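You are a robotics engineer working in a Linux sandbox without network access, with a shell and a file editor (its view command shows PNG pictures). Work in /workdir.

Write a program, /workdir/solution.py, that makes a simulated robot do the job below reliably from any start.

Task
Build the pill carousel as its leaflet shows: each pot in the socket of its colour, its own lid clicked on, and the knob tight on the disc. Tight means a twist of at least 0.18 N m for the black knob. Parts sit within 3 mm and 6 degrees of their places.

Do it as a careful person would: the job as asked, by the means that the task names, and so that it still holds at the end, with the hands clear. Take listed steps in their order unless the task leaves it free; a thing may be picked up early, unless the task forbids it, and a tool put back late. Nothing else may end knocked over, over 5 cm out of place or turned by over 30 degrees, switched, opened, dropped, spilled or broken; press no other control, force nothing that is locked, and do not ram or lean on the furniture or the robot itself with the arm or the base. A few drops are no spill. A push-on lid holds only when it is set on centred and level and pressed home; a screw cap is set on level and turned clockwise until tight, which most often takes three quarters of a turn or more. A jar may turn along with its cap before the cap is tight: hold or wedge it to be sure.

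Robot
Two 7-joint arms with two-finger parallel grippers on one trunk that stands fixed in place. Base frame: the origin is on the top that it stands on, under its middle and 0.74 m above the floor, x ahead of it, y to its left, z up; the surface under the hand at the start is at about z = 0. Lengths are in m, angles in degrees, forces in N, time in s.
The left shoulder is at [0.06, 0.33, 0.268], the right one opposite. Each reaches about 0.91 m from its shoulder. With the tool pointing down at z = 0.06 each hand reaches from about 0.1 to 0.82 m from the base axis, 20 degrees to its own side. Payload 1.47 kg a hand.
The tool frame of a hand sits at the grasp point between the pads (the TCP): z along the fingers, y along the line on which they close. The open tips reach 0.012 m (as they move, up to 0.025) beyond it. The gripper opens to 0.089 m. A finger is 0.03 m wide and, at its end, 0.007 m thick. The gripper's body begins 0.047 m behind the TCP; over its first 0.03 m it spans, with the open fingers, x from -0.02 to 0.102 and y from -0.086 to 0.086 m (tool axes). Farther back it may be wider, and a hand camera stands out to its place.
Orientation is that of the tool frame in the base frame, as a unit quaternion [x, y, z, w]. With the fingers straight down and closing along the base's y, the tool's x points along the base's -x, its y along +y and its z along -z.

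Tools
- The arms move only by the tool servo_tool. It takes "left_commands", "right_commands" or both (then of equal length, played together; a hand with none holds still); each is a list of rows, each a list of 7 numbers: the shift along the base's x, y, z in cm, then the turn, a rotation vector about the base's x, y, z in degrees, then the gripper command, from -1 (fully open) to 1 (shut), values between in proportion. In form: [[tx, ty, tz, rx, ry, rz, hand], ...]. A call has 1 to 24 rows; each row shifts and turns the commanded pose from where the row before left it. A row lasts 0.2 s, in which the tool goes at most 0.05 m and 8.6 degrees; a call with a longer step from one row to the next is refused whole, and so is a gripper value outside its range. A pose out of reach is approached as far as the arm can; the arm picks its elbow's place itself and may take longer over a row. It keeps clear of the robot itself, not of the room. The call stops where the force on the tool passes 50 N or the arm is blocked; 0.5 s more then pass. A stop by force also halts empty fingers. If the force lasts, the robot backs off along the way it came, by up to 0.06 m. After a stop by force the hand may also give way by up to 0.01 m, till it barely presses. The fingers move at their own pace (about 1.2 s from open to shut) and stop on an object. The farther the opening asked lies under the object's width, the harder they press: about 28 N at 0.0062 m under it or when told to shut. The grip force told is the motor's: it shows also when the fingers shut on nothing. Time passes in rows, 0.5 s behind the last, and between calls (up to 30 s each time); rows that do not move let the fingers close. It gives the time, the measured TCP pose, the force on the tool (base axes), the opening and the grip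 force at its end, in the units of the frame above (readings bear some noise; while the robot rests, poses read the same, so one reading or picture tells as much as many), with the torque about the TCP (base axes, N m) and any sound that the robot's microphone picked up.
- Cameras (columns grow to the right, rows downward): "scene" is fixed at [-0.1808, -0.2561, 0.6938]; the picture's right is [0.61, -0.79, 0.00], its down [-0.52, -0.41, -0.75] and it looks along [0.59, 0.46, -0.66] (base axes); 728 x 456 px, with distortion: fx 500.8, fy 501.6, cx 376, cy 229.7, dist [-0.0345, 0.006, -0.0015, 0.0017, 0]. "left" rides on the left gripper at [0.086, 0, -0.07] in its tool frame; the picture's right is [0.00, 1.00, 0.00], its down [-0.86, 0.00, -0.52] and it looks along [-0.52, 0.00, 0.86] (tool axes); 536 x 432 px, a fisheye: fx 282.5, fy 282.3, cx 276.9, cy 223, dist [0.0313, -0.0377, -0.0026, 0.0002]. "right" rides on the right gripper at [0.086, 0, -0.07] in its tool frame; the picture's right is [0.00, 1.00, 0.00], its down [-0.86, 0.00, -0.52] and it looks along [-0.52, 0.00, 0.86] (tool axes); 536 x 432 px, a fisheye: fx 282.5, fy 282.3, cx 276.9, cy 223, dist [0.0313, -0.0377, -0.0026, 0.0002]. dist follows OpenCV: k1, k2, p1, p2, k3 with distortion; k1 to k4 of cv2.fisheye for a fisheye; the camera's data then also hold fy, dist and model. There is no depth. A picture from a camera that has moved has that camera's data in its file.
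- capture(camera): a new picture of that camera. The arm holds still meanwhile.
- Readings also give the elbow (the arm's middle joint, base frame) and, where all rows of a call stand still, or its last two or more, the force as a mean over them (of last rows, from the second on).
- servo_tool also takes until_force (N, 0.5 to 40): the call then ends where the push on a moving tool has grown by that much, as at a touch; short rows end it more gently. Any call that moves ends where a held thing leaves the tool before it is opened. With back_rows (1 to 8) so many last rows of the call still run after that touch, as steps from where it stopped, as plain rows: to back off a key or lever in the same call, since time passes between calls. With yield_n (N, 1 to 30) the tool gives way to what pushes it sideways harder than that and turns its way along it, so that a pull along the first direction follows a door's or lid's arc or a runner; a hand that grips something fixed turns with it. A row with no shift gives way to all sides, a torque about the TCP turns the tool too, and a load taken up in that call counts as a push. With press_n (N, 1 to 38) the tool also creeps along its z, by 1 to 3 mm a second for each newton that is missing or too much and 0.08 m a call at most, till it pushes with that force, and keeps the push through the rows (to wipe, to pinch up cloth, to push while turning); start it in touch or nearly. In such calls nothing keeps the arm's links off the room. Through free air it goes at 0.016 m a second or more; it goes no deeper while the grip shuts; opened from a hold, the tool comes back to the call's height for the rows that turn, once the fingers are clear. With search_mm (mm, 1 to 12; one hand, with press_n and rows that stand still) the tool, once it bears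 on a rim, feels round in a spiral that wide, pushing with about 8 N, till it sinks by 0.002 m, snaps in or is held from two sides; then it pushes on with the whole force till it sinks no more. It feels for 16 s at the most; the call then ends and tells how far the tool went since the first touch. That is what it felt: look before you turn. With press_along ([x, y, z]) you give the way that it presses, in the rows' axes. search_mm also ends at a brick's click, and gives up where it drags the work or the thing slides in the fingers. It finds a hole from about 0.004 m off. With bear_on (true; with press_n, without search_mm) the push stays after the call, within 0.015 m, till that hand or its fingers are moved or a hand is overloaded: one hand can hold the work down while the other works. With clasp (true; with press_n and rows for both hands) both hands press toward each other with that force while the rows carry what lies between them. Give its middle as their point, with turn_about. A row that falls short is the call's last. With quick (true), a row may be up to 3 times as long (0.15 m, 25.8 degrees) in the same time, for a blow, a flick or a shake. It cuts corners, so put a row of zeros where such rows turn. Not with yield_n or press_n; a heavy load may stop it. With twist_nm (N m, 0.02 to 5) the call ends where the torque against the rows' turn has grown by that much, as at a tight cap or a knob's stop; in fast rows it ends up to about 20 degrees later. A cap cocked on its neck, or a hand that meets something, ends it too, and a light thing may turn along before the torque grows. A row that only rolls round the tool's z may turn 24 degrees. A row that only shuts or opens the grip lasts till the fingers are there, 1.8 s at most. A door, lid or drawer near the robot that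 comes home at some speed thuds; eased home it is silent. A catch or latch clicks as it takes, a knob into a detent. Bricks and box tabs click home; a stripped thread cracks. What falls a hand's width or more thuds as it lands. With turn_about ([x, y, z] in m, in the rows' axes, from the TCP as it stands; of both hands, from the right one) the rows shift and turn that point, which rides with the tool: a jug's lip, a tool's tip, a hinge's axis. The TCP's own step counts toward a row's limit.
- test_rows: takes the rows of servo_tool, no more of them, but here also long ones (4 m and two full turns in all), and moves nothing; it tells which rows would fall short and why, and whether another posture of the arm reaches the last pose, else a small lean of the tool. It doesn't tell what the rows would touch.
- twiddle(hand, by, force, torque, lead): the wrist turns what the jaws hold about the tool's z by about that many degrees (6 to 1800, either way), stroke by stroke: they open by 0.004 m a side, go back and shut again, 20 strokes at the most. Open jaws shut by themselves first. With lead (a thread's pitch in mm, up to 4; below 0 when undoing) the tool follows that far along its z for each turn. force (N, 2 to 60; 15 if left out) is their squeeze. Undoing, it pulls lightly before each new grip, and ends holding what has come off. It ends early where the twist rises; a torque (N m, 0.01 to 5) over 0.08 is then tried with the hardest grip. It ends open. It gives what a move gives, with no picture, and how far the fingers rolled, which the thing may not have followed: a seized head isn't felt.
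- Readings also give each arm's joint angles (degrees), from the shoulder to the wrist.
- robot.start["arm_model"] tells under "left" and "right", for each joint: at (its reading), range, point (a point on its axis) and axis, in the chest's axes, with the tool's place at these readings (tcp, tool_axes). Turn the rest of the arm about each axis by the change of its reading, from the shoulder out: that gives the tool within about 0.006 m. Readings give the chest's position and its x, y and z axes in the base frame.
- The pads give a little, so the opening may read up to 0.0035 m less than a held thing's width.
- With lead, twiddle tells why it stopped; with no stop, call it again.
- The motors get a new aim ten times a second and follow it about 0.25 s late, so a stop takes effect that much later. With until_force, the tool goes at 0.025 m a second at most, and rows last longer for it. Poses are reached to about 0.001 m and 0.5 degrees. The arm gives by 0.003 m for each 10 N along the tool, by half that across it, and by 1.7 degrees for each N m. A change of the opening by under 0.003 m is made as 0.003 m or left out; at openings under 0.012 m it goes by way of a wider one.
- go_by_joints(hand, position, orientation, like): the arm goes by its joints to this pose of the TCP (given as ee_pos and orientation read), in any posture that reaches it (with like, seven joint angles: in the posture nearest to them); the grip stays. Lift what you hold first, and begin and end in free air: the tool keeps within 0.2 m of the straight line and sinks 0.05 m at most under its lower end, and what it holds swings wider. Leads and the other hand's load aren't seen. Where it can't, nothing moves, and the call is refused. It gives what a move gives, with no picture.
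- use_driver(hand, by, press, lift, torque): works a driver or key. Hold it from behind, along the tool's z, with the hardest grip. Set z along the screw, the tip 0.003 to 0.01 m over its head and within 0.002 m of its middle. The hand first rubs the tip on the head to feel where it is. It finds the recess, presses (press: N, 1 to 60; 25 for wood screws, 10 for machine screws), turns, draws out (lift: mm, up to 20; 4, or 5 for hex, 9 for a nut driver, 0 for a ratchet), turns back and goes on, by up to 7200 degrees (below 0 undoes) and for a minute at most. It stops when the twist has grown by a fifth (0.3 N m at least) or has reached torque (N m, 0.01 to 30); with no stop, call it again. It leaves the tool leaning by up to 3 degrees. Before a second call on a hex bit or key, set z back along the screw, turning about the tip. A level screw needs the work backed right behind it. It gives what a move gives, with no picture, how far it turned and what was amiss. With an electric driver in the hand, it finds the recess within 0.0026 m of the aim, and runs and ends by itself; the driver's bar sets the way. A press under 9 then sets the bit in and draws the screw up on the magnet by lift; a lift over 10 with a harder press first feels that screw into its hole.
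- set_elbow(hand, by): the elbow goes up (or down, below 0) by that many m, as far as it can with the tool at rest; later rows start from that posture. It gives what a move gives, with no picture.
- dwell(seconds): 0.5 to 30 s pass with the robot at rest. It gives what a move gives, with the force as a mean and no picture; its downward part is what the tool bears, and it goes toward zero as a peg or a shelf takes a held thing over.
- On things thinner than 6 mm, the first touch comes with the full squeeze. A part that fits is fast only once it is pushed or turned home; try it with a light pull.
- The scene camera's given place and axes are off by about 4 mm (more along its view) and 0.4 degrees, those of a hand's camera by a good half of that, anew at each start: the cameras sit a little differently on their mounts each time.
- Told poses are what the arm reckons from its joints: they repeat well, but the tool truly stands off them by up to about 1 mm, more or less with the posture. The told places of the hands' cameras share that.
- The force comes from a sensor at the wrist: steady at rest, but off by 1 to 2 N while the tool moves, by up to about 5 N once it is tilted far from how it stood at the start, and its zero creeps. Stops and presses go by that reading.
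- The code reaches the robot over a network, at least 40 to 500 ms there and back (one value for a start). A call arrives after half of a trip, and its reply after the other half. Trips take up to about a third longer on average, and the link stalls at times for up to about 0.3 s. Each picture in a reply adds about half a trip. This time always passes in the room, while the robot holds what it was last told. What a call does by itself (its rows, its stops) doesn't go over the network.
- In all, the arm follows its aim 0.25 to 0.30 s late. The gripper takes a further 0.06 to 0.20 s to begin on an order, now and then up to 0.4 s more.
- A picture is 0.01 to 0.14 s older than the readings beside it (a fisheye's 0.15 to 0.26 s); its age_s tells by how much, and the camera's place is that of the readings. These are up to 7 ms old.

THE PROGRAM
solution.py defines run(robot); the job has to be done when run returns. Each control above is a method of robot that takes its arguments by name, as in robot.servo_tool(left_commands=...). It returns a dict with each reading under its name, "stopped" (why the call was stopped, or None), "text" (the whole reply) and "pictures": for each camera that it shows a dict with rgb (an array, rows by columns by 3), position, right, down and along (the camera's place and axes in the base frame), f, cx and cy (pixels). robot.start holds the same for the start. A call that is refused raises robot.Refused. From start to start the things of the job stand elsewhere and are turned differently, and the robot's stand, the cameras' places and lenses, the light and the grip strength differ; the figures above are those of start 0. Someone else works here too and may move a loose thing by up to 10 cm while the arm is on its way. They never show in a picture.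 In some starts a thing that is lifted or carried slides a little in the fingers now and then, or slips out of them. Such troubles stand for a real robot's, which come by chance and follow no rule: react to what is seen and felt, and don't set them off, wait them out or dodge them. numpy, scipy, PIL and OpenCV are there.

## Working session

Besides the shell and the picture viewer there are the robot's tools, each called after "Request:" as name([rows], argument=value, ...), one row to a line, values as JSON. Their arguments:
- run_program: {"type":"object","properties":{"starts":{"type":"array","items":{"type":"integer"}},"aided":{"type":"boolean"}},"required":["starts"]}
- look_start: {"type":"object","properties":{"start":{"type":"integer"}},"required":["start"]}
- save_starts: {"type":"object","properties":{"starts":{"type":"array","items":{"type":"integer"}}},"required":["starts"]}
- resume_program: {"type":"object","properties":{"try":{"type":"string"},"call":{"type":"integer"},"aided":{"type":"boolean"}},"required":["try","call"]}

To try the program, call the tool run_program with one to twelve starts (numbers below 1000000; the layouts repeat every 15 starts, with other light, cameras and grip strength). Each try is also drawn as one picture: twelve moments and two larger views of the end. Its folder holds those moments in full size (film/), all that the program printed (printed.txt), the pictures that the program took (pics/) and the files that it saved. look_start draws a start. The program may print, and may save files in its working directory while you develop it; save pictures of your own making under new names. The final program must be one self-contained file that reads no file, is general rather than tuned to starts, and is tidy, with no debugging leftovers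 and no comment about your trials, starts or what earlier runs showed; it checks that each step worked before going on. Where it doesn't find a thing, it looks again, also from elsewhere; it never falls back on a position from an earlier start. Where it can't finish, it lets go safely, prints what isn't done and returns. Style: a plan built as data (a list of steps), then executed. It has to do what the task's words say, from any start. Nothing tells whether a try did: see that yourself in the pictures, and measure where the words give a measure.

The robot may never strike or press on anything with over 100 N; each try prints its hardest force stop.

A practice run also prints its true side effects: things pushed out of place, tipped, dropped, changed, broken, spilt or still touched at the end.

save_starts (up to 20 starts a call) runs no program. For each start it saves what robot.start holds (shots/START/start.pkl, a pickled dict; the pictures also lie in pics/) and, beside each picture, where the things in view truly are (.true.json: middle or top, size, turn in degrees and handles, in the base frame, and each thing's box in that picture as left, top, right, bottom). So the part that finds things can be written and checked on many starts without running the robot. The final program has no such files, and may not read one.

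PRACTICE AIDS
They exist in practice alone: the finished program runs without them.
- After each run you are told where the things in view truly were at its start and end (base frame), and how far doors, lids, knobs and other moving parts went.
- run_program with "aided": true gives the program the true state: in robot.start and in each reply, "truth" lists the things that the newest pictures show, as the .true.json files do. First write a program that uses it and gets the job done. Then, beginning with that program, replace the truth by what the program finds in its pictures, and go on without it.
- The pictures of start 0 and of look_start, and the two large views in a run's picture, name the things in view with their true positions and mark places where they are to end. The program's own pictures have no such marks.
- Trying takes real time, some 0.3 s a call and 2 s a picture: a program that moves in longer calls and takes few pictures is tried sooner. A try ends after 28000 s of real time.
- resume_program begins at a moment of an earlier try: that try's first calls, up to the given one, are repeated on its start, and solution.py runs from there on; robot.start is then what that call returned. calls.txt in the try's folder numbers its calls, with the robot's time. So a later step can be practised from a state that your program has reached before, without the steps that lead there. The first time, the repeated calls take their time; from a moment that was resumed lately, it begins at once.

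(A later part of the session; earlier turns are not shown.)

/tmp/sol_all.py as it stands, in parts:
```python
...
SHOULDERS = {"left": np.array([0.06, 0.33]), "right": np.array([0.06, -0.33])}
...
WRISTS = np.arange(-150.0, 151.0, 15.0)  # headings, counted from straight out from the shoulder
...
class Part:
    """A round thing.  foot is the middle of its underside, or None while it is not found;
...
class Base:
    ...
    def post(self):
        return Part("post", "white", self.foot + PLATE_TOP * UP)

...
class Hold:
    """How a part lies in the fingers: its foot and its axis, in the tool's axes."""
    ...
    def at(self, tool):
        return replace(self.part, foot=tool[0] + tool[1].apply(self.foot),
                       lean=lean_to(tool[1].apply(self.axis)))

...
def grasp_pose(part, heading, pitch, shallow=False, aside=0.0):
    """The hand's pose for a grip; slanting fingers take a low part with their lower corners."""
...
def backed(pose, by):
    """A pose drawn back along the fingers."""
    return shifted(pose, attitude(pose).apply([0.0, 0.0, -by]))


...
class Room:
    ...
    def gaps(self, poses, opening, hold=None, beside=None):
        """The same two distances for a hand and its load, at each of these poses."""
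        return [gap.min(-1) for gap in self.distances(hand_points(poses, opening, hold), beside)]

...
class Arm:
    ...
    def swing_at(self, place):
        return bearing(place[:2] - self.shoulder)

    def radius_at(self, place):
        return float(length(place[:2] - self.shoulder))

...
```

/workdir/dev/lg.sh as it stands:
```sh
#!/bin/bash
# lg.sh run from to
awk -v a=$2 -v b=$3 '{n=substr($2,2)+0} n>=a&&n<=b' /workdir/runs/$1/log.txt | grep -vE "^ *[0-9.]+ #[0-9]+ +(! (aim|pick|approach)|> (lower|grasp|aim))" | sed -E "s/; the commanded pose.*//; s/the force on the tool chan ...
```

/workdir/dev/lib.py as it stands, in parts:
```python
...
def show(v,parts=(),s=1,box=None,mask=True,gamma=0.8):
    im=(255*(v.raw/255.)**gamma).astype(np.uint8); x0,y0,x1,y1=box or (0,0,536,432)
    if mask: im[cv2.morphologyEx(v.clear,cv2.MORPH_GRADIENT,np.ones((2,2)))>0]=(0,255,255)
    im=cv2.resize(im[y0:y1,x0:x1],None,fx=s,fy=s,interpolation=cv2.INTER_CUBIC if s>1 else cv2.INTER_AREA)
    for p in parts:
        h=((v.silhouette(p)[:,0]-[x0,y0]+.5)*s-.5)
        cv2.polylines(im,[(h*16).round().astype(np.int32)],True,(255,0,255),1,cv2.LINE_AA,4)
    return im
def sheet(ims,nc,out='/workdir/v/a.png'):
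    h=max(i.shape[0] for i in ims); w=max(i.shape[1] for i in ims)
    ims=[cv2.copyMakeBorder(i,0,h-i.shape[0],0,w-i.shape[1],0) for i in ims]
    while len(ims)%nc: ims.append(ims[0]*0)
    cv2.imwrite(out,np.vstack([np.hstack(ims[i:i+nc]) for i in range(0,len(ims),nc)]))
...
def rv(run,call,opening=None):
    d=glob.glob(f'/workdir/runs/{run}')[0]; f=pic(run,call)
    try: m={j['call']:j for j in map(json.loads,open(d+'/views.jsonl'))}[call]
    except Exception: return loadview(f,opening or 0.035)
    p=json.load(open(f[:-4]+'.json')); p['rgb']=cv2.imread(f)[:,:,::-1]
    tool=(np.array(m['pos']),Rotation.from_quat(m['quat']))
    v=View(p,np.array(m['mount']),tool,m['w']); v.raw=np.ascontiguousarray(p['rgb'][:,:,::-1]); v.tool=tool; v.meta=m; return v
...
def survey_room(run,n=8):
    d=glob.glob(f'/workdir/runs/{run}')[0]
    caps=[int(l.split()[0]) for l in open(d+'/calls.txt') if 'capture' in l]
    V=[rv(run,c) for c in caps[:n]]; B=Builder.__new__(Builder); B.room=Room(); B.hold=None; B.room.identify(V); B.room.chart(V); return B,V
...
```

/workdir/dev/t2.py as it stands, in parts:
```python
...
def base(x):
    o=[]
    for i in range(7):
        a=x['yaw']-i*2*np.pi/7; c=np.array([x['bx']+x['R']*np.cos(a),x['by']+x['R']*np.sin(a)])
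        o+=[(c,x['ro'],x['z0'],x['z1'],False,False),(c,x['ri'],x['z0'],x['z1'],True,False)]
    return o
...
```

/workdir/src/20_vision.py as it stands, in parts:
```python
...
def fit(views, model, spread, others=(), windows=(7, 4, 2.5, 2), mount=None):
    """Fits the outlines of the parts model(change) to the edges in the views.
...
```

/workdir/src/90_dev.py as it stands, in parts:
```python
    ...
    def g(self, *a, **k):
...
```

```bash
cd /workdir && awk '{n=substr($2,2)+0} n>=450&&n<=487' /tmp/mock0/log.txt | sed -E 's/ +/ /g' | cut -c1-170
```

```text
 451.0 #450 . servo 6 [0.4715, 0.1956, 0.127] F [0, 0, 0] Tz -0.3867071089332796 w 0.0317 25.0 ez 0.5 | 
 451.0 #450 < approach list = [ 0.4085 0.2527 0.1012 137.7728 0. ] [(0, 0.6)] [-12.507 0.357 0.101 150.28 0. ] J[ 0 0 0 0 0 0 156]
 452.0 #451 . capture 
 452.0 #451 fit [-0.02 0.01 0.01 0. 11.24 0. ] 1.00
 452.0 #451 fit [ 0.08 -0.09 -0.04 0. 0. 0. ] 1.00
 452.0 #451 < measure_hold View = None knob [ 3.4979 -0.029 24.0226] pitch 0.0
 452.0 #451 fit [ 0.12 -0.1 0.1 0. ] 0.98
 452.0 #451 < measure_base list = True [0.4061 0.2549] 172.06
 452.0 #451 < aim = [ 0.4087 0.2526 0.1012 137.7728 0. ] 
 452.0 #451 > lower [ 0.4087 0.2526 0.1012 137.7728 0. ],0.0078
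 453.0 #452 . servo 9 [0.4087, 0.2526, 0.1121] F [0, 0, 0] Tz -0.3867071089332796 w 0.0317 25.0 ez 0.5 | 
 454.0 #453 . servo 7 {'until_force': 4.0} [0.4086, 0.2526, 0.1099] F [0, 0, 0] Tz -0.3867071089332796 w 0.0317 25.0 ez 0.5 | as much as was asked
 454.0 #453 < lower = 0.0087 
 455.0 #454 . servo 3 [0.4086, 0.2526, 0.126] F [0, 0, 0] Tz -0.3867071089332796 w 0.0317 25.0 ez 0.5 | 
 455.0 #454 ! seat Trouble('the black knob does not go into its place')
 455.0 #454 > recover 
 456.0 #455 . servo 1 [0.4086, 0.2526, 0.126] F [0, 0, 0] Tz -0.3867071089332796 w 0.0317 25.0 ez 0.5 | 
 456.0 #455 > set_down 
 458.0 #457 . servo 7 [0.3312, 0.0967, 0.075] F [0, 0, 0] Tz -0.14657435143516792 w 0.0317 25.0 ez 0.5 | 
 458.0 #457 < approach list = [ 0.3312 0.0967 0.0251 109.5739 0. ] [(0, 0.4)] [-40.702 0.358 0.025 150.276 0. ] J[ 0 0 0 0 0 0 150]
 458.0 #457 > lower [ 0.3312 0.0967 0.0251 109.5739 0. ],0.0420
 459.0 #458 . servo 6 [0.3312, 0.0967, 0.07] F [0, 0, 0] Tz -0.14657435143516792 w 0.0317 25.0 ez 0.5 | 
 460.0 #459 . servo 18 {'until_force': 4.0} [0.3312, 0.0967, 0.0279] F [0, 0, 0] Tz -0.14657435143516792 w 0.0317 25.0 ez 0.5 | as much as was asked
 460.0 #459 < lower = 0.0028 
 461.0 #460 . servo 1 [0.3312, 0.0967, 0.0279] F [0, 0, 0] Tz 0 w 0.0416 0.0 ez 0.5 | 
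 462.0 #461 . servo 5 [0.3312, 0.0967, 0.0829] F [0, 0, 0] Tz 0 w 0.0416 0.0 ez 0.5 | 
 462.0 #461 > seat black knob@[0.33 0.1 0. ]
 462.0 #461 > pick black knob@[0.33 0.1 0. ],-120.0000
 464.0 #463 . servo 24 [0.3304, 0.099, 0.083] F [0, 0, 0] Tz 0 w 0.0536 0.0 ez 0.5 | 
 465.0 #464 . servo 13 [0.33, 0.1, 0.0831] F [0, 0, 0] Tz 0 w 0.0536 0.0 ez 0.5 | 
 465.0 #464 < approach list = [ 0.33 0.1 0.0281 -160.4261 0. ] [(0, 0.2)] [ -40.426 0.355 0.028 -120. 0. ] J[ 0 0 0 0 0 0 -120]
 466.0 #465 . capture 
 466.0 #465 fit [ 1.13 -3.02 0.97 0. 0. 0. ] 0.62
 466.0 #465 < measure black knob@[0.33 0.1 0. ],View = [ 0.0011 -0.003 0. ] 
 466.0 #465 > grasp black knob@[0.3311 0.097 0. ],[ 0.3311 0.097 0.0281 -160.4261 0. ]
 467.0 #466 . servo 15 {'until_force': 6.0} [0.3312, 0.097, 0.0281] F [0, 0, 0] Tz 0 w 0.0536 0.0 ez 0.5 | 
 468.0 #467 . servo 1 [0.3312, 0.097, 0.0281] F [0, 0, 0] Tz 0 w 0.0317 25.0 ez 0.5 | 
 468.0 #467 < grasp = True 
 469.0 #468 . servo 5 [0.3312, 0.097, 0.0701] F [0, 0, 0] Tz 0 w 0.0317 25.0 ez 0.5 | 
 469.0 #468 > aim black knob@None
 471.0 #470 . servo 13 [0.4632, 0.3179, 0.1311] F [0, 0, 0] Tz 0 w 0.0317 25.0 ez 0.5 | 
 471.0 #470 < approach list = [ 0.4061 0.2549 0.1053 -132.2392 0. ] [(0, 0.2)] [ -12.239 0.354 0.105 -120. 0. ] J[ 0 0 0 0 0 0 -131]
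 472.0 #471 . capture 
 472.0 #471 fit [ 3.09 -0.01 -3.68 0. -4.89 0. ] 0.98
 472.0 #471 fit [-0.16 -0.17 0.23 0. 0. 0. ] 1.00
 472.0 #471 < measure_hold View = None knob [ 3.2784 -0.0099 24.1597] pitch -0.0
 472.0 #471 fit [-0.05 0.08 0.18 0. ] 1.00
 472.0 #471 < measure_base list = True [0.406 0.255] 172.06
 472.0 #471 < aim = [ 0.4082 0.2574 0.1014 -132.2392 -0. ] 
 472.0 #471 > lower [ 0.4082 0.2574 0.1014 -132.2392 -0. ],0.0078
 473.0 #472 . servo 9 [0.4082, 0.2575, 0.1122] F [0, 0, 0] Tz 0 w 0.0317 25.0 ez 0.5 | 
 474.0 #473 . servo 7 {'until_force': 4.0} [0.4082, 0.2574, 0.11] F [0, 0, 0] Tz 0 w 0.0317 25.0 ez 0.5 | as much as was asked
 474.0 #473 < lower = 0.0086 
 475.0 #474 . servo 3 [0.4082, 0.2574, 0.1261] F [0, 0, 0] Tz 0 w 0.0317 25.0 ez 0.5 | 
 475.0 #474 > aim black knob@None
 477.0 #476 . servo 6 [0.4901, 0.2819, 0.1271] F [0, 0, 0] Tz 0 w 0.0317 25.0 ez 0.5 | 
 477.0 #476 < approach list = [ 0.4091 0.256 0.1014 -162.2288 -0. ] [(0, 0.6)] [ -11.964 0.357 0.101 -150.265 -0. ] J[ 0 0 0 0 0 0 -156]
 478.0 #477 . capture 
 478.0 #477 fit [ 0.08 0.05 -0.17 0. 17.7 0. ] 1.00
 478.0 #477 fit [ 0.26 0.12 -0.13 0. 0. 0. ] 1.00
 478.0 #477 < measure_hold View = None knob [ 3.2633 0.076 24.1248] pitch -0.0
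 478.0 #477 fit [ 0.06 -0.01 0.2 0. ] 0.98
 478.0 #477 < measure_base list = True [0.4061 0.255 ] 172.06
 478.0 #477 < aim = [ 0.4092 0.2559 0.1013 -162.2288 -0. ] 
 478.0 #477 > lower [ 0.4092 0.2559 0.1013 -162.2288 -0. ],0.0078
 479.0 #478 . servo 9 [0.4092, 0.2559, 0.1121] F [0, 0, 0] Tz 0 w 0.0317 25.0 ez 0.5 | 
 480.0 #479 . servo 7 {'until_force': 4.0} [0.4092, 0.2559, 0.1099] F [0, 0, 0] Tz 0 w 0.0317 25.0 ez 0.5 | as much as was asked
 480.0 #479 < lower = 0.0086 
 481.0 #480 . servo 3 [0.4092, 0.2559, 0.1261] F [0, 0, 0] Tz 0 w 0.0317 25.0 ez 0.5 | 
 481.0 #480 > aim black knob@None
 483.0 #482 . servo 5 [0.4902, 0.2819, 0.1271] F [0, 0, 0] Tz 0 w 0.0317 25.0 ez 0.5 | 
 483.0 #482 < approach list = [ 0.4092 0.2559 0.1013 -162.229 -0. ] [(0, 3.4)] [ -11.978 0.357 0.101 -150.251 -0. ] J[ 0 0 0 0 0 0 -156]
 484.0 #483 . capture 
 484.0 #483 fit [ 0.15 -0.1 -0.14 0. 13.68 0. ] 1.00
 484.0 #483 fit [ 0.19 0.08 -0.09 0. 0. 0. ] 1.00
 484.0 #483 < measure_hold View = None knob [ 3.3554 -0.0035 24.0662] pitch -0.0
 484.0 #483 fit [-0.05 -0.01 0.2 0. ] 0.98
 484.0 #483 < measure_base list = True [0.406 0.255] 172.06
 484.0 #483 < aim = [ 0.4092 0.256 0.1013 -162.229 -0. ] 
 484.0 #483 > lower [ 0.4092 0.256 0.1013 -162.229 -0. ],0.0078
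 485.0 #484 . servo 9 [0.4092, 0.256, 0.1121] F [0, 0, 0] Tz 0 w 0.0317 25.0 ez 0.5 | 
 486.0 #485 . servo 7 {'until_force': 4.0} [0.4092, 0.256, 0.1099] F [0, 0, 0] Tz 0 w 0.0317 25.0 ez 0.5 | as much as was asked
 486.0 #485 < lower = 0.0086 
 487.0 #486 . servo 3 [0.4092, 0.256, 0.126] F [0, 0, 0] Tz 0 w 0.0317 25.0 ez 0.5 | 
 487.0 #486 ! seat Trouble('the black knob does not go into its place')
 487.0 #486 > recover 
 488.0 #487 . servo 1 [0.4092, 0.256, 0.126] F [0, 0, 0] Tz 0 w 0.0317 25.0 ez 0.5 | 
 488.0 #487 > set_down 
```

```bash
cd /workdir && ls runs; for r in runs/015_start*; do echo $r; grep -h -B2 "measure_hold" $r/log.txt | grep -v "^--" | sed -E 's/ +/ /g' | cut -c1-120 | head -12; done
```

```text
003_start13
004_start13
005_start13
006_start13
007_start13
008_start13
009_start13
010_start13
011_start0
011_start10
011_start12
011_start2
011_start4
011_start5
011_start6
011_start8
012_start3
013_start0
013_start2
013_start4
013_start7
014_start0
014_start4
014_start5
014_start7
015_start0
015_start2
015_start4
015_start7
runs/015_start0
 76.4 #43 fit [1.09 0.13 0.55 0. 6.57 0. ] 0.86
 76.4 #43 fit [-0.19 -0.13 0. 0. 0. 0. ] 0.82
 76.4 #43 < measure_hold View = None pot [ 0.9745 0.1636 41.8822] pitch 0.2
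 116.1 #59 fit [-0.28 0.52 -0.54 0. 11.51 0. ] 0.89
 116.1 #59 fit [ 0.27 -0.31 -0.08 0. 0. 0. ] 0.84
 116.1 #59 < measure_hold View = None pot [-0.4798 0.4939 40.8859] pitch 0.0
 170.1 #78 fit [ 0.33 0.65 -0.98 0. 12.73 0. ] 0.91
 170.1 #78 fit [ 0.31 0.19 -0.08 0. 0. 0. ] 0.88
 170.1 #78 < measure_hold View = None pot [ 0.2276 0.7999 40.4403] pitch -0.2
 219.9 #103 fit [-0.43 0.26 -0.6 0. 7.74 0. ] 0.91
 219.9 #103 fit [0.07 0.07 0.03 0. 0. 0. ] 0.90
 219.9 #103 < measure_hold View = None pot [-0.2838 0.3573 40.7035] pitch -0.4
runs/015_start2
 93.3 #54 fit [-0.3 0.57 1.1 0. 15.37 0. ] 0.91
 93.3 #54 fit [0.3 0.05 0.03 0. 0. 0. ] 0.92
 93.3 #54 < measure_hold View = None pot [-0.2552 0.7572 42.4043] pitch -0.3
 123.7 #69 fit [-0.39 0.18 -0.49 0. 11.1 0. ] 0.91
 123.7 #69 fit [-0.18 -0.29 0.01 0. 0. 0. ] 0.89
 123.7 #69 < measure_hold View = None pot [-0.5257 0.2192 40.8401] pitch 0.2
 180.7 #97 fit [-0.74 0.25 0.78 0. 13.85 0. ] 0.90
 180.7 #97 fit [ 0.05 -0.33 0.1 0. 0. 0. ] 0.86
 180.7 #97 < measure_hold View = None pot [-0.8213 0.1863 42.0138] pitch 0.2
runs/015_start4
 88.9 #53 fit [ 1.03 0.35 -0.48 0. 8.77 0. ] 0.86
 88.9 #53 fit [-0.14 -0.16 0.02 0. 0. 0. ] 0.80
 88.9 #53 < measure_hold View = None pot [ 0.9798 0.4231 40.834 ] pitch 0.0
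 116.7 #67 fit [ 0.47 0.26 -0.28 0. 3.22 0. ] 0.86
 116.7 #67 fit [-0.01 0.13 -0.02 0. 0. 0. ] 0.86
 116.7 #67 < measure_hold View = None pot [ 0.4406 0.1598 41.0764] pitch -0.0
runs/015_start7
 89.4 #46 fit [-0.18 -0.11 -0.94 0. 12.69 0. ] 0.90
 89.4 #46 fit [ 0.28 -0.13 -0.01 0. 0. 0. ] 0.86
 89.4 #46 < measure_hold View = None pot [-0.2412 -0.0232 40.4073] pitch -0.1
 124.5 #63 fit [-0.45 0.63 -1.83 0. 8.98 0. ] 0.89
 124.5 #63 fit [ 0.13 -0.22 0.03 0. 0. 0. ] 0.89
 124.5 #63 < measure_hold View = None pot [-0.5393 0.6613 39.4839] pitch 0.1
```

Request:
run_program(starts=[4,7,2,0], aided=true)

```text
start 4: the program ran to its end; ended at 1045 s after 495 calls; force stops 0; side effects: none; picture: runs/016_start4/film.png
truly, at the start (base frame, m): carousel base middle [0.36, 0.195, 0.041], turned -108.0 degrees; red pill pot middle [0.195, 0.38, 0.018], turned 149.0 degrees; orange pill pot middle [0.595, 0.492, 0.018], turned 125.0 degrees; yellow pill pot middle [0.21, 0.537, 0.018], turned 70.0 degrees; green pill pot middle [0.484, 0.575, 0.018], turned -10.0 degrees; teal pill pot middle [0.475, 0.329, 0.018], turned -105.0 degrees; blue pill pot middle [0.206, 0.253, 0.018], turned 75.0 degrees; purple pill pot middle [0.278, 0.585, 0.018], turned 39.0 degrees; grey locking disc middle [0.372, 0.538, 0.009], turned 81.0 degrees; red pot lid middle [0.133, -0.031, 0.006], turned 172.0 degrees; orange pot lid middle [0.137, 0.268, 0.006], turned 94.0 degrees; yellow pot lid middle [0.353, -0.078, 0.006], turned -126.0 degrees; green pot lid middle [0.224, 0.459, 0.006], turned -90.0 degrees; teal pot lid middle [0.332, 0.025, 0.006], turned 148.0 degrees; blue pot lid middle [0.121, 0.192, 0.006], turned 106.0 degrees; purple pot lid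 middle [0.528, -0.037, 0.006], turned 122.0 degrees
truly, at the end (base frame, m): carousel base middle [0.36, 0.195, 0.041], turned -108.0 degrees; green pill pot middle [0.294, 0.186, 0.03], turned -11.0 degrees; teal pill pot middle [0.312, 0.241, 0.03], turned 160.0 degrees; blue pill pot middle [0.366, 0.261, 0.03], turned 91.0 degrees; purple pill pot middle [0.415, 0.231, 0.03], turned -26.0 degrees; grey locking disc middle [0.36, 0.195, 0.061], turned 23.0 degrees; red pot lid middle [0.422, 0.175, 0.045], turned -102.0 degrees; orange pot lid middle [0.383, 0.133, 0.045], turned 116.0 degrees; yellow pot lid middle [0.326, 0.139, 0.045], turned 163.0 degrees; green pot lid middle [0.294, 0.186, 0.045], turned -160.0 degrees; teal pot lid middle [0.312, 0.241, 0.045], turned 177.0 degrees; blue pot lid middle [0.366, 0.261, 0.045], turned 159.0 degrees; purple pot lid middle [0.415, 0.231, 0.045], turned -170.0 degrees; black knob middle [0.36, 0.195, 0.081], turned 27.0 degrees; nebuliser leaflet middle [0.496, -0.313, 0.133], turned -104.0 degrees; nebuliser compressor middle [0.283, -0.22, 0.046], turned -104.0 degrees
The carousel is built.
sim 1045 s, real 870 s, cpu 34, calls 495

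start 7: the program ran to its end; ended at 1129 s after 499 calls; force stops 0; side effects: none; picture: runs/016_start7/film.png
truly, at the start (base frame, m): carousel base middle [0.393, 0.248, 0.041], turned -99.0 degrees; red pill pot middle [0.251, 0.493, 0.018], turned -67.0 degrees; orange pill pot middle [0.245, 0.399, 0.018], turned 172.0 degrees; yellow pill pot middle [0.172, 0.207, 0.018], turned 159.0 degrees; green pill pot middle [0.452, 0.405, 0.018], turned 37.0 degrees; teal pill pot middle [0.168, 0.302, 0.018], turned -10.0 degrees; blue pill pot middle [0.558, 0.52, 0.018], turned 28.0 degrees; purple pill pot middle [0.323, 0.434, 0.018], turned 133.0 degrees; grey locking disc middle [0.417, 0.539, 0.009], turned 60.0 degrees; red pot lid middle [0.297, 0.053, 0.006], turned -118.0 degrees; orange pot lid middle [0.12, -0.014, 0.006], turned -123.0 degrees; yellow pot lid middle [0.355, -0.021, 0.006], turned 71.0 degrees; green pot lid middle [0.22, 0.07, 0.006], turned -95.0 degrees; teal pot lid middle [0.393, 0.041, 0.006], turned -48.0 degrees; blue pot lid middle [0.289, -0.075, 0.006], turned -108.0 degrees; purple pot lid middle [0.122, 0.068, 0.006], turned -45.0 degrees
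truly, at the end (base frame, m): carousel base middle [0.39, 0.25, 0.041], turned -97.0 degrees; green pill pot middle [0.328, 0.228, 0.03], turned 8.0 degrees; teal pill pot middle [0.335, 0.285, 0.03], turned -6.0 degrees; blue pill pot middle [0.383, 0.315, 0.03], turned 9.0 degrees; purple pill pot middle [0.438, 0.296, 0.03], turned 106.0 degrees; grey locking disc middle [0.39, 0.25, 0.061], turned 15.0 degrees; red pot lid middle [0.456, 0.242, 0.045], turned -52.0 degrees; orange pot lid middle [0.426, 0.194, 0.045], turned 177.0 degrees; yellow pot lid middle [0.368, 0.187, 0.045], turned 20.0 degrees; green pot lid middle [0.328, 0.228, 0.045], turned -56.0 degrees; teal pot lid middle [0.335, 0.285, 0.045], turned -32.0 degrees; blue pot lid middle [0.383, 0.315, 0.045], turned -126.0 degrees; purple pot lid middle [0.438, 0.296, 0.045], turned 27.0 degrees; black knob middle [0.39, 0.25, 0.081], turned -19.0 degrees; nebuliser leaflet middle [0.516, -0.305, 0.133], turned -102.0 degrees; nebuliser compressor middle [0.301, -0.216, 0.046], turned -102.0 degrees
#303 Could not click the green lid on: the green lid is not to be seen in the fingers
The carousel is built.
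sim 1129 s, real 903 s, cpu 28, calls 499

start 2: the program ran to its end; ended at 245 s after 134 calls; force stops 0; side effects: none; picture: runs/016_start2/film.png
truly, at the start (base frame, m): carousel base middle [0.232, 0.333, 0.041], turned -75.0 degrees; red pill pot middle [0.106, 0.495, 0.018], turned 8.0 degrees; orange pill pot middle [0.173, 0.509, 0.018], turned 103.0 degrees; yellow pill pot middle [0.297, 0.515, 0.018], turned -159.0 degrees; green pill pot middle [0.02, 0.416, 0.018], turned 125.0 degrees; teal pill pot middle [0.0, 0.57, 0.018], turned 74.0 degrees; blue pill pot middle [0.035, 0.206, 0.018], turned -164.0 degrees; purple pill pot middle [0.272, 0.583, 0.018], turned 50.0 degrees; grey locking disc middle [0.137, 0.607, 0.009], turned -176.0 degrees; red pot lid middle [0.406, 0.028, 0.006], turned 28.0 degrees; orange pot lid middle [0.15, 0.074, 0.006], turned 176.0 degrees; yellow pot lid middle [0.315, 0.054, 0.006], turned 172.0 degrees; green pot lid middle [0.162, 0.16, 0.006], turned -120.0 degrees; teal pot lid middle [0.426, 0.144, 0.006], turned -46.0 degrees; blue pot lid middle [0.352, 0.152, 0.006], turned -56.0 degrees; purple pot lid middle [0.146, -0.045, 0.006], turned 35.0 degrees
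truly, at the end (base frame, m): carousel base middle [0.232, 0.331, 0.041], turned -76.0 degrees; red pill pot middle [0.296, 0.347, 0.03], turned -56.0 degrees; orange pill pot middle [0.285, 0.291, 0.03], turned 7.0 degrees; yellow pill pot middle [0.297, 0.515, 0.018], turned -159.0 degrees; green pill pot middle [0.02, 0.416, 0.018], turned 125.0 degrees; teal pill pot middle [0.0, 0.57, 0.018], turned 74.0 degrees; blue pill pot middle [0.035, 0.206, 0.018], turned -164.0 degrees; purple pill pot middle [0.259, 0.391, 0.03], turned 32.0 degrees; grey locking disc middle [0.137, 0.607, 0.009], turned -176.0 degrees; orange pot lid middle [0.15, 0.074, 0.006], turned 176.0 degrees; yellow pot lid middle [0.315, 0.054, 0.006], turned 172.0 degrees; green pot lid middle [0.162, 0.16, 0.006], turned -120.0 degrees; teal pot lid middle [0.426, 0.144, 0.006], turned -46.0 degrees; blue pot lid middle [0.352, 0.152, 0.006], turned -56.0 degrees; purple pot lid middle [0.146, -0.045, 0.006], turned 35.0 degrees; black knob middle [-0.027, 0.639, 0.011], turned 90.0 degrees
#105 Could not put the yellow pot in its socket: the base could not be taken by its post
#109 Could not put the yellow pot in its socket: the base could not be taken by its post
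#113 Could not put the teal pot in its socket: the base could not be taken by its post
#117 Could not put the teal pot in its socket: the base could not be taken by its post
#121 Could not put the blue pot in its socket: the base could not be taken by its post
#126 Could not put the blue pot in its socket: the base could not be taken by its post
#130 Could not put the green pot in its socket: the base could not be taken by its post
#134 Could not put the green pot in its socket: the base could not be taken by its post
too many failures
sim 244 s, real 177 s, cpu 12, calls 134

start 0: the program ran to its end; ended at 1095 s after 470 calls; force stops 0; side effects: none; picture: runs/016_start0/film.png
truly, at the start (base frame, m): carousel base middle [0.406, 0.255, 0.041], turned 82.0 degrees; red pill pot middle [0.188, 0.334, 0.018], turned -114.0 degrees; orange pill pot middle [0.422, 0.445, 0.018], turned 86.0 degrees; yellow pill pot middle [0.271, 0.365, 0.018], turned -147.0 degrees; green pill pot middle [0.198, 0.423, 0.018], turned -140.0 degrees; teal pill pot middle [0.335, 0.493, 0.018], turned 120.0 degrees; blue pill pot middle [0.49, 0.5, 0.018], turned -59.0 degrees; purple pill pot middle [0.571, 0.524, 0.018], turned 34.0 degrees; grey locking disc middle [0.16, 0.563, 0.009], turned 144.0 degrees; red pot lid middle [0.226, 0.249, 0.006], turned 178.0 degrees; orange pot lid middle [0.083, 0.081, 0.006], turned 9.0 degrees; yellow pot lid middle [0.375, -0.072, 0.006], turned 97.0 degrees; green pot lid middle [0.533, -0.015, 0.006], turned -33.0 degrees; teal pot lid middle [0.272, 0.075, 0.006], turned 152.0 degrees; blue pot lid middle [0.194, 0.003, 0.006], turned -93.0 degrees; purple pot lid middle [0.4, 0.1, 0.006], turned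 -20.0 degrees
truly, at the end (base frame, m): carousel base middle [0.406, 0.255, 0.041], turned 83.0 degrees; red pill pot middle [0.341, 0.264, 0.03], turned -146.0 degrees; orange pill pot middle [0.372, 0.311, 0.03], turned 65.0 degrees; teal pill pot middle [0.461, 0.219, 0.03], turned 75.0 degrees; blue pill pot middle [0.412, 0.189, 0.03], turned -102.0 degrees; purple pill pot middle [0.359, 0.209, 0.03], turned 51.0 degrees; grey locking disc middle [0.406, 0.254, 0.061], turned 65.0 degrees; red pot lid middle [0.341, 0.264, 0.045], turned -170.0 degrees; orange pot lid middle [0.372, 0.311, 0.045], turned -26.0 degrees; yellow pot lid middle [0.429, 0.317, 0.045], turned 107.0 degrees; green pot lid middle [0.469, 0.276, 0.045], turned -4.0 degrees; teal pot lid middle [0.461, 0.219, 0.045], turned -172.0 degrees; blue pot lid middle [0.412, 0.189, 0.045], turned -46.0 degrees; purple pot lid middle [0.359, 0.209, 0.045], turned -7.0 degrees; black knob middle [0.406, 0.255, 0.08], turned 46.0 degrees; nebuliser compressor middle [0.34, -0.229, 0.046], turned -98.0 degrees
The carousel is built.
sim 1094 s, real 890 s, cpu 28, calls 470
```

```bash
cd /workdir && dev/lg.sh 016_start2 99 109 260; echo; dev/lg.sh 016_start7 290 330 170
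```

```text
 202.5 #99 . servo 9 {uf: 4.0} [0.2961,0.3471,0.0504] F [-0.3,0.2,1.2] Tz 0.0 w 0.0347 27.5 ez 0.555 stopped in row 8 : TOUCH
 202.5 #99 < lower = 0.0001 
 203.9 #100 . servo 1 [0.2963,0.3471,0.0503] F [-0.2,0.4,0.7] Tz 0.0 w 0.0448 0.1 ez 0.555 
 205.8 #101 . servo 5 [0.2959,0.3478,0.0946] F [-0.6,0.3,0.4] Tz 0.0 w 0.0448 0.1 ez 0.5331 
 205.8 #101 > seat yellow pot@[0.2992 0.514 0. ]
 205.8 #101 > move_base [ 0.0383 -0.0217 0. ],0.0000
 205.8 #101 > look_at_base 
 208.5 #103 . servo 6 [0.289,0.3053,0.1497] F [-0.1,0.2,0.4] Tz 0.0 w 0.0448 0.0 ez 0.5029 
 208.5 #103 < approach [ 0.2887 0.3056 0.15 83.8985 1. ] [(0,0.3)] [-6.101 0.23 0.15 90. 1. ] J[ -1 -48 8 168 6 59 86]
 210.2 #104 . servo 1 [0.2891,0.3054,0.1497] F [-0.4,0.2,0.7] Tz -0.01 w 0.0888 0.0 ez 0.504 
 210.2 #105 . capture TRUTH red pill pot [0.296,0.347,0.03] 0 
 210.2 #105 fit [-0.43 -0.11 0.03 -0.56] 0.96
 210.2 #105 < measure_base True [0.2322 0.3314] 13.80
 210.2 #105 < approach None 
 210.2 #105 ! move_base Trouble('the base could not be taken by its post')
 210.2 #105 ! seat Trouble('the base could not be taken by its post')
 210.2 #105 > recover 
 212.3 #106 . servo 1 [0.2891,0.3054,0.1497] F [-0.3,0.3,0.6] Tz 0.0 w 0.0888 0.0 ez 0.504 
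 212.3 #106 > seat yellow pot@[0.2992 0.514 0. ]
 212.3 #106 > move_base [ 0.0426 -0.011 0. ],0.0000
 212.3 #106 > look_at_base 
 215.0 #108 . servo 6 [0.2886,0.3075,0.1502] F [-0.4,0.3,0.7] Tz 0.0 w 0.0888 0.1 ez 0.502 
 215.0 #108 < approach [ 0.2889 0.3075 0.15 54.3753 1. ] [(0,0.3)] [-5.625 0.23 0.15 60. 1. ] J[ 5 -48 1 168 0 59 60]
 215.0 #109 . capture 
 215.0 #109 fit [-0.03 0.01 -0.04 -0.75] 0.91
 215.0 #109 < measure_base True [0.2322 0.3314] 13.76
 215.0 #109 < approach None 
 215.0 #109 ! move_base Trouble('the base could not be taken by its post')
 215.0 #109 ! seat Trouble('the base could not be taken by its post')
 215.0 #109 > recover 

 579.0 #290 . servo 4 [0.3681,0.1877,0.0895] F [-0.2,0.5,-0.1] Tz 0.0 w 0.0157 0.1 ez 0.566 
 579.0 #290 < approach [ 0.3681 0.188 0.0665 -9.7494 0. ] [(0,0.2)] [-24.749 0.339 0.066 15. 0. ] J[ 33 -11 -8 154 -3 36 18]
 580.3 #291 . servo 1 [0.3678,0.1877,0.0895] F [0.0,0.4,0.0] Tz 0.0 w 0.0157 0.0 ez 0.566 
 582.6 #292 . servo 10 {uf: 4.0} [0.3689,0.1882,0.0769] F [-0.4,0.7,1.8] Tz 0.0 w 0.0157 0.2 ez 0.565 stopped in row 7 : TOUCH
 582.6 #292 < touch_top yellow lid@[0.3681 0.188 0.0403] = 0.0514 
 584.7 #293 . servo 3 {'press_n': 22.0} [0.3698,0.1884,0.0746] F [-6.8,5.5,21.8] Tz -0.02 w 0.0175 3.1 ez 0.565 heard: snap
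 586.5 #294 . servo 4 [0.3682,0.188,0.0911] F [-0.2,0.2,-0.5] Tz 0.0 w 0.0147 0.1 ez 0.566 
 586.5 #294 > fit_lid green lid@[ 0.2215 0.0697 -0. ]
 586.5 #294 > seat green lid@[ 0.2215 0.0697 -0. ]
 586.5 #294 > pick green lid@[ 0.2215 0.0697 -0. ],-45.0000
 591.1 #296 . servo 14 [0.2217,0.0697,0.0788] F [-0.2,0.7,0.2] Tz 0.0 w 0.064 0.0 ez 0.565 
 591.1 #296 < approach [ 0.2215 0.0697 0.0262 -103.1877 0. ] [(0,0.0)] [-58.188 0.306 0.026 -45. 0. ] J[ 58 -15 0 161 0 35 -45]
 591.1 #297 . capture TRUTH yellow pill pot [0.368,0.187,0.03] 0 ; yellow pot lid [0.368,0.187,0.045] 0 
 591.1 #297 fit [-1.48 1.42 -0.15 0. 0. 0. ] 0.95
 591.1 #297 < measure green lid@[ 0.2215 0.0697 -0. ] = [-0.0015 0.0014 -0. ] 
 595.9 #298 . servo 15 {uf: 6.0} [0.2204,0.0711,0.0269] F [0.0,0.8,0.3] Tz 0.01 w 0.064 0.1 ez 0.564 
 598.2 #299 . servo 1 [0.2205,0.0709,0.0271] F [0.2,0.4,0.1] Tz 0.0 w 0.0416 27.4 ez 0.564 
 598.2 #299 < grasp = True 
 600.2 #300 . servo 5 [0.2201,0.0715,0.0686] F [0.1,0.7,-0.1] Tz 0.0 w 0.0416 27.6 ez 0.5651 
 603.6 #302 . servo 9 [0.3171,0.2526,0.0962] F [0.0,0.4,-0.1] Tz 0.0 w 0.0416 27.4 ez 0.55 
 603.6 #302 < approach [ 0.3274 0.2283 0.0665 -65.8173 0. ] [(0,1.0)] [-20.817 0.286 0.066 -45. 0. ] J[ 29 -28 -14 167 -10 41 -42]
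 603.6 #303 . capture TRUTH green pot lid [0.318,0.252,0.075] 0 
 603.6 #303 fit [0.17 0.42 0.5 0. 8.81 0. ] 0.45
 603.6 #303 fit [ 0.01 0.52 -0.74 0. 17.18 0. ] 0.36
 603.6 #303 fit [ -0.1 0.4 2.58 0. -109.05 0. ] 0.39
 603.6 #303 fit [-1.91 0.47 -0.96 0. 32.61 0. ] 0.41
 603.6 #303 fit [-2.42 0.24 -1.83 0. 32.09 0. ] 0.36
 603.6 #303 fit [ -2.23 0.35 1.59 0. -71.06 0. ] 0.42
 603.6 #303 fit [-3.93 0.24 -2.23 0. 68.59 0. ] 0.41
 603.6 #303 fit [-4.23 0.12 -3.77 0. 49.08 0. ] 0.29
 603.6 #303 fit [ -4.04 0.27 0.03 0. -36.47 0. ] 0.43
 603.6 #303 ! measure_hold Trouble('the green lid is not to be seen in the fingers')
 603.6 #303 ! seat Trouble('the green lid is not to be seen in the fingers')
 603.6 #303 ! fit_lid Trouble('the green lid is not to be seen in the fingers')
 603.6 #303 > recover 
 605.7 #304 . servo 1 [0.317,0.2524,0.0962] F [0.0,0.6,0.0] Tz 0.0 w 0.0416 27.6 ez 0.55 
 607.5 #305 . servo 4 [0.3168,0.2524,0.126] F [-0.2,0.7,0.1] Tz 0.0 w 0.0416 27.6 ez 0.5399 
 607.5 #305 > set_down 
 610.3 #307 . servo 6 [0.2294,0.16,0.075] F [0.0,0.7,-0.3] Tz -0.01 w 0.0416 27.1 ez 0.5451 
 610.3 #307 < approach [ 0.23 0.16 0.0262 -90. 0. ] [(0,0.1)] [-45. 0.24 0.026 -45. 0. ] J[ 48 -32 -4 174 -4 37 -43]
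 612.5 #308 . servo 6 [0.2292,0.1601,0.0703] F [0.1,0.7,0.0] Tz 0.0 w 0.0416 27.2 ez 0.547 
 616.9 #309 . servo 18 {uf: 4.0} [0.2301,0.1602,0.0271] F [-0.4,0.5,0.0] Tz 0.0 w 0.0413 27.2 ez 0.5638 stopped in row 17 : TOUCH
 616.9 #309 < lower = 0.0009 
 618.3 #310 . servo 1 [0.2301,0.1601,0.027] F [0.0,0.7,-0.1] Tz 0.0 w 0.0514 0.1 ez 0.5638 
 620.4 #311 . servo 5 [0.2306,0.1604,0.0816] F [0.0,0.4,-0.1] Tz 0.0 w 0.0514 0.0 ez 0.544 
 620.4 #311 > fit_lid green lid@[0.23 0.16 0. ]
 620.4 #311 > seat green lid@[0.23 0.16 0. ]
 620.4 #311 > pick green lid@[0.23 0.16 0. ],135.0000
 627.0 #313 . servo 24 [0.2307,0.1598,0.0824] F [0.0,0.7,0.0] Tz 0.0 w 0.0637 0.1 ez 0.5269 
 628.4 #314 . servo 2 [0.2306,0.1598,0.0822] F [-0.2,0.6,0.1] Tz -0.01 w 0.0637 0.1 ez 0.5271 
 628.4 #314 < approach [ 0.23 0.16 0.0262 90. 0. ] [(0,0.3)] [-45. 0.24 0.026 135. 0. ] J[ 17 -38 35 172 31 44 114]
 628.4 #315 . capture TRUTH green pot lid [0.231,0.159,0.006] 0 
 628.4 #315 fit [ 0.34 -0.89 0.44 0. 0. 0. ] 0.96
 628.4 #315 < measure green lid@[0.23 0.16 0. ] = [ 0.0003 -0.0009 0. ] 
 633.4 #316 . servo 16 {uf: 6.0} [0.23,0.1591,0.0266] F [-0.1,0.4,0.2] Tz 0.0 w 0.0637 0.1 ez 0.557 
 636.0 #317 . servo 1 [0.2301,0.159,0.0267] F [0.0,0.7,0.6] Tz 0.01 w 0.0413 27.5 ez 0.557 
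 636.0 #317 < grasp = True 
 638.0 #318 . servo 5 [0.2295,0.1596,0.0689] F [-0.1,0.7,0.4] Tz 0.0 w 0.0413 27.4 ez 0.5351 
 639.4 #319 . set_e 0 {'hand': 'left','by': 0.3} [0.2298,0.1596,0.069] F [-0.3,0.4,-0.2] Tz 0.0 w 0.0413 27.1 ez 0.542 left hand out of reach,approached as far as the arm
 642.1 #321 . servo 6 [0.339,0.2038,0.0951] F [-0.2,0.4,-0.3] Tz 0.0 w 0.0413 27.0 ez 0.5602 
 642.1 #321 < approach [ 0.3274 0.2283 0.0665 114.1827 0. ] [(0,1.2)] [-20.817 0.286 0.066 135. 0. ] J[ 1 -20 25 160 13 39 129]
 642.1 #322 . capture TRUTH green pot lid [0.339,0.204,0.074] 0 
 642.1 #322 fit [-0.05 0.1 0.36 0. -8.68 0. ] 0.94
 642.1 #322 fit [-0.11 0.46 0.48 0. 0. 0. ] 0.94
 642.1 #322 < measure_hold View = None lid [ 0.3544 0.188 26.0605] pitch -0.2
 642.1 #322 fit [ 0. 0.1 0.35 -1.76] 0.96
 642.1 #322 < measure_base True [0.3896 0.2505] 353.69
 642.1 #322 fit [ 0.78 -0.19 -0.28 0. 0. 0. ] 0.98
 642.1 #322 < measure green pot@[0.3274 0.2285 0.012 ] = [ 0.0008 -0.0002 -0. ] 
 642.1 #322 < aim = [ 0.3281 0.228 0.0664 114.1827 -0.2206] 
 645.2 #323 . servo 6 [0.3282,0.2279,0.0792] F [0.1,0.4,0.1] Tz 0.0 w 0.0413 26.9 ez 0.5589 
 647.4 #324 . servo 7 {uf: 4.0} [0.3288,0.2279,0.0671] F [-0.7,0.9,1.6] Tz 0.01 w 0.0413 27.4 ez 0.562 stopped in row 6 : TOUCH
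 647.4 #324 < lower = 0.0007 
 649.1 #325 . servo 1 [0.3287,0.2279,0.067] F [-0.1,0.8,-0.1] Tz 0.01 w 0.0514 0.0 ez 0.562 
 650.9 #326 . servo 4 [0.3281,0.2279,0.1011] F [-0.1,0.7,0.0] Tz 0.0 w 0.0514 0.1 ez 0.5539 
 653.2 #328 . servo 4 [0.3272,0.2286,0.0892] F [0.0,0.7,0.0] Tz 0.0 w 0.0157 0.0 ez 0.557 
 653.2 #328 < approach [ 0.3274 0.2285 0.0665 114.2186 0. ] [(0,0.3)] [-20.781 0.286 0.066 135. 0. ] J[ 3 -23 20 164 13 38 125]
 654.4 #329 . servo 1 [0.3273,0.2286,0.0894] F [-0.2,0.9,0.0] Tz 0.0 w 0.0157 0.1 ez 0.5569 
 656.7 #330 . servo 10 {uf: 4.0} [0.328,0.2281,0.077] F [-0.2,0.5,1.2] Tz 0.01 w 0.0157 0.1 ez 0.56 stopped in row 6 : TOUCH
 656.7 #330 < touch_top green lid@[0.3274 0.2285 0.0403] = 0.0515 
```

View /workdir/runs/016_start4/film.png

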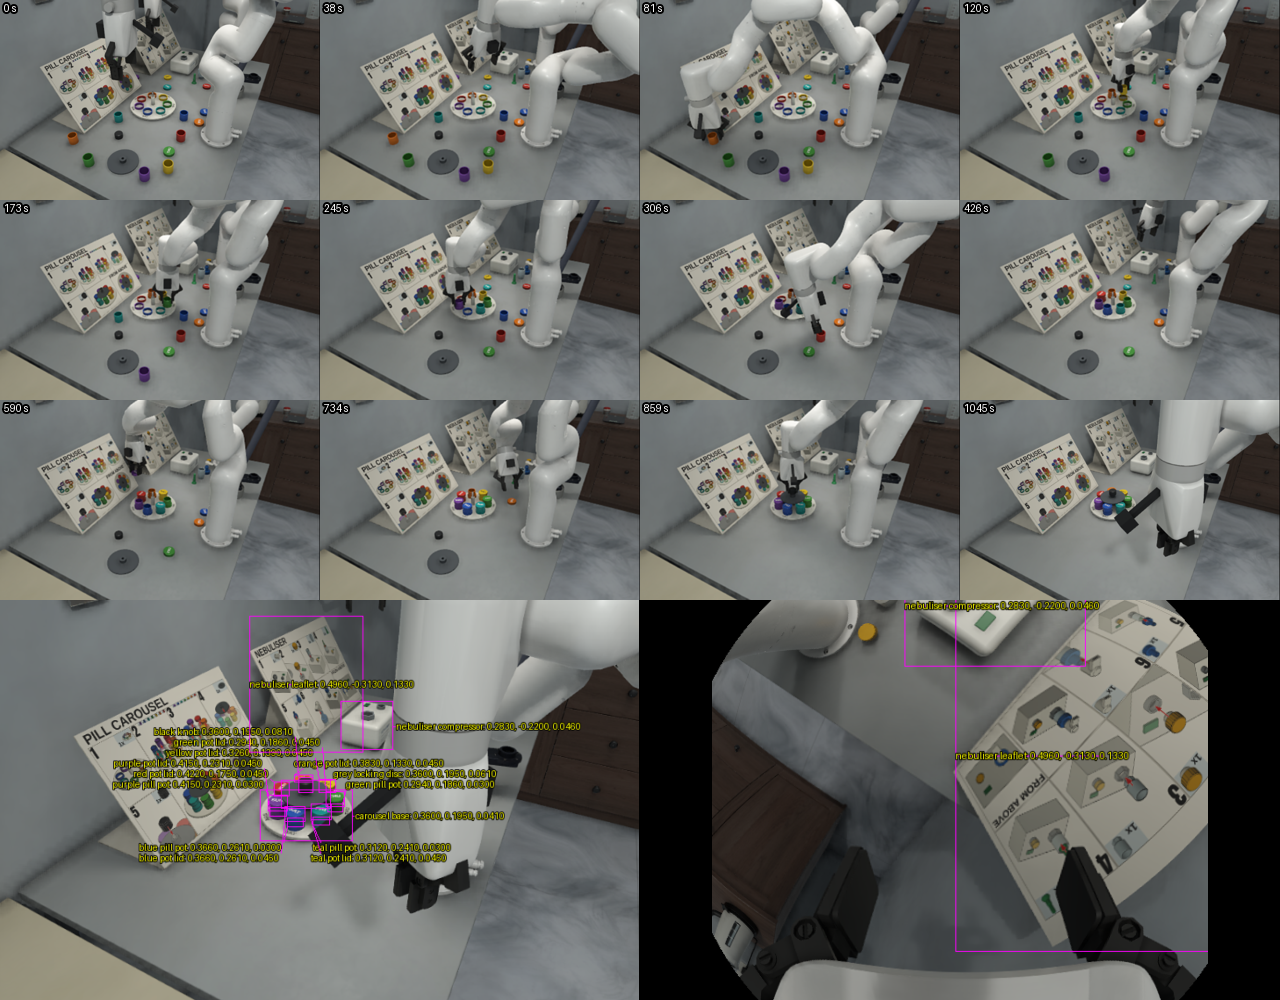

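```bash
cd /workdir/dev && cat > t15.py <<'E'
from lib import *
ims=[]
for c in (303,322):
    v=rv('016_start7',c); h=Hold(Part('lid','green'),np.array([0,0,.0262]),np.array([0,0,-1.]))
    ims.append(show(v,[h.at(v.tool)],2,(130,120,430,400)))
sheet(ims,2)
B,V=survey_room('016_start2')
room=B.room; post=room.base.post
class A(Arm):
    def __init__(s): s.shoulder=SHOULDERS['left']
arm=A(); shift=np.array([0.0383,-0.0217,0]); turn=0
for c in ('red','orange','purple'): room.fit(room.parts['pot',c])
for wrist in WRISTS[::2]:
  for pitch in (0,-8):
    pose=grasp_pose(post, arm.swing_at(post.foot)+wrist,pitch)
    o=np.array([backed(pose, 0.06), *(pose + np.r_[shift, turn, 0.0] * share for share in (0.0, 0.5, 1.0, 0.0))])
    print(wrist,pitch,[g.round(3) for g in room.gaps(o,0.022,beside=post.foot)],round(min(arm.radius_at(backed(p, 0.27)) for p in o),3))
E
python t15.py
```

```text
-150.0 0 [array([ 0.025,  0.021,  0.006, -0.01 ,  0.021], dtype=float32), array([0.057, 0.058, 0.042, 0.027, 0.058])] 0.172
-150.0 -8 [array([ 0.018,  0.016,  0.001, -0.012,  0.016], dtype=float32), array([0.089, 0.067, 0.071, 0.061, 0.067])] 0.132
-120.0 0 [array([ 0.062,  0.02 ,  0.008, -0.01 ,  0.02 ], dtype=float32), array([0.042, 0.058, 0.041, 0.029, 0.058])] 0.172
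-120.0 -8 [array([ 0.03 ,  0.017,  0.002, -0.014,  0.017], dtype=float32), array([0.066, 0.068, 0.068, 0.057, 0.068])] 0.153
-90.0 0 [array([ 0.061,  0.02 ,  0.002, -0.01 ,  0.02 ], dtype=float32), array([0.054, 0.059, 0.041, 0.028, 0.059])] 0.172
-90.0 -8 [array([ 0.029,  0.015, -0.003, -0.016,  0.015], dtype=float32), array([0.055, 0.066, 0.055, 0.046, 0.066])] 0.177
-60.0 0 [array([ 0.062,  0.02 ,  0.008, -0.007,  0.02 ], dtype=float32), array([0.045, 0.059, 0.042, 0.027, 0.059])] 0.172
-60.0 -8 [array([ 0.029,  0.015,  0.004, -0.009,  0.015], dtype=float32), array([0.048, 0.049, 0.038, 0.031, 0.049])] 0.196
-30.0 0 [array([ 0.069,  0.021,  0.008, -0.01 ,  0.021], dtype=float32), array([0.033, 0.045, 0.033, 0.021, 0.045])] 0.172
-30.0 -8 [array([ 0.029,  0.015,  0.005, -0.013,  0.015], dtype=float32), array([0.027, 0.032, 0.02 , 0.011, 0.032])] 0.209
0.0 0 [array([ 0.078,  0.02 ,  0.003, -0.01 ,  0.02 ], dtype=float32), array([ 0.017,  0.027,  0.016, -0.003,  0.027])] 0.172
0.0 -8 [array([ 0.029,  0.015, -0.003, -0.016,  0.015], dtype=float32), array([ 0.01 ,  0.012, -0.   , -0.017,  0.012])] 0.213
30.0 0 [array([ 0.069,  0.021,  0.006, -0.01 ,  0.021], dtype=float32), array([ 0.022,  0.021,  0.012, -0.001,  0.021])] 0.172
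30.0 -8 [array([ 0.029,  0.015,  0.001, -0.013,  0.015], dtype=float32), array([ 0.008,  0.   , -0.002, -0.014,  0.   ])] 0.209
60.0 0 [array([ 0.062,  0.02 ,  0.008, -0.01 ,  0.02 ], dtype=float32), array([0.037, 0.038, 0.024, 0.018, 0.038])] 0.172
60.0 -8 [array([ 0.029,  0.015,  0.002, -0.014,  0.015], dtype=float32), array([0.026, 0.031, 0.012, 0.002, 0.031])] 0.196
90.0 0 [array([ 0.061,  0.02 ,  0.002, -0.01 ,  0.02 ], dtype=float32), array([0.054, 0.058, 0.041, 0.029, 0.058])] 0.172
90.0 -8 [array([ 0.029,  0.016, -0.001, -0.015,  0.016], dtype=float32), array([0.055, 0.058, 0.039, 0.019, 0.058])] 0.177
120.0 0 [array([ 0.062,  0.02 ,  0.008, -0.007,  0.02 ], dtype=float32), array([0.045, 0.059, 0.041, 0.028, 0.059])] 0.172
120.0 -8 [array([ 0.029,  0.015,  0.005, -0.007,  0.015], dtype=float32), array([0.06 , 0.068, 0.056, 0.037, 0.068])] 0.153
150.0 0 [array([ 0.025,  0.021,  0.008, -0.01 ,  0.021], dtype=float32), array([0.048, 0.059, 0.042, 0.027, 0.059])] 0.172
150.0 -8 [array([ 0.018,  0.017,  0.006, -0.012,  0.017], dtype=float32), array([0.081, 0.073, 0.064, 0.051, 0.073])] 0.132
```

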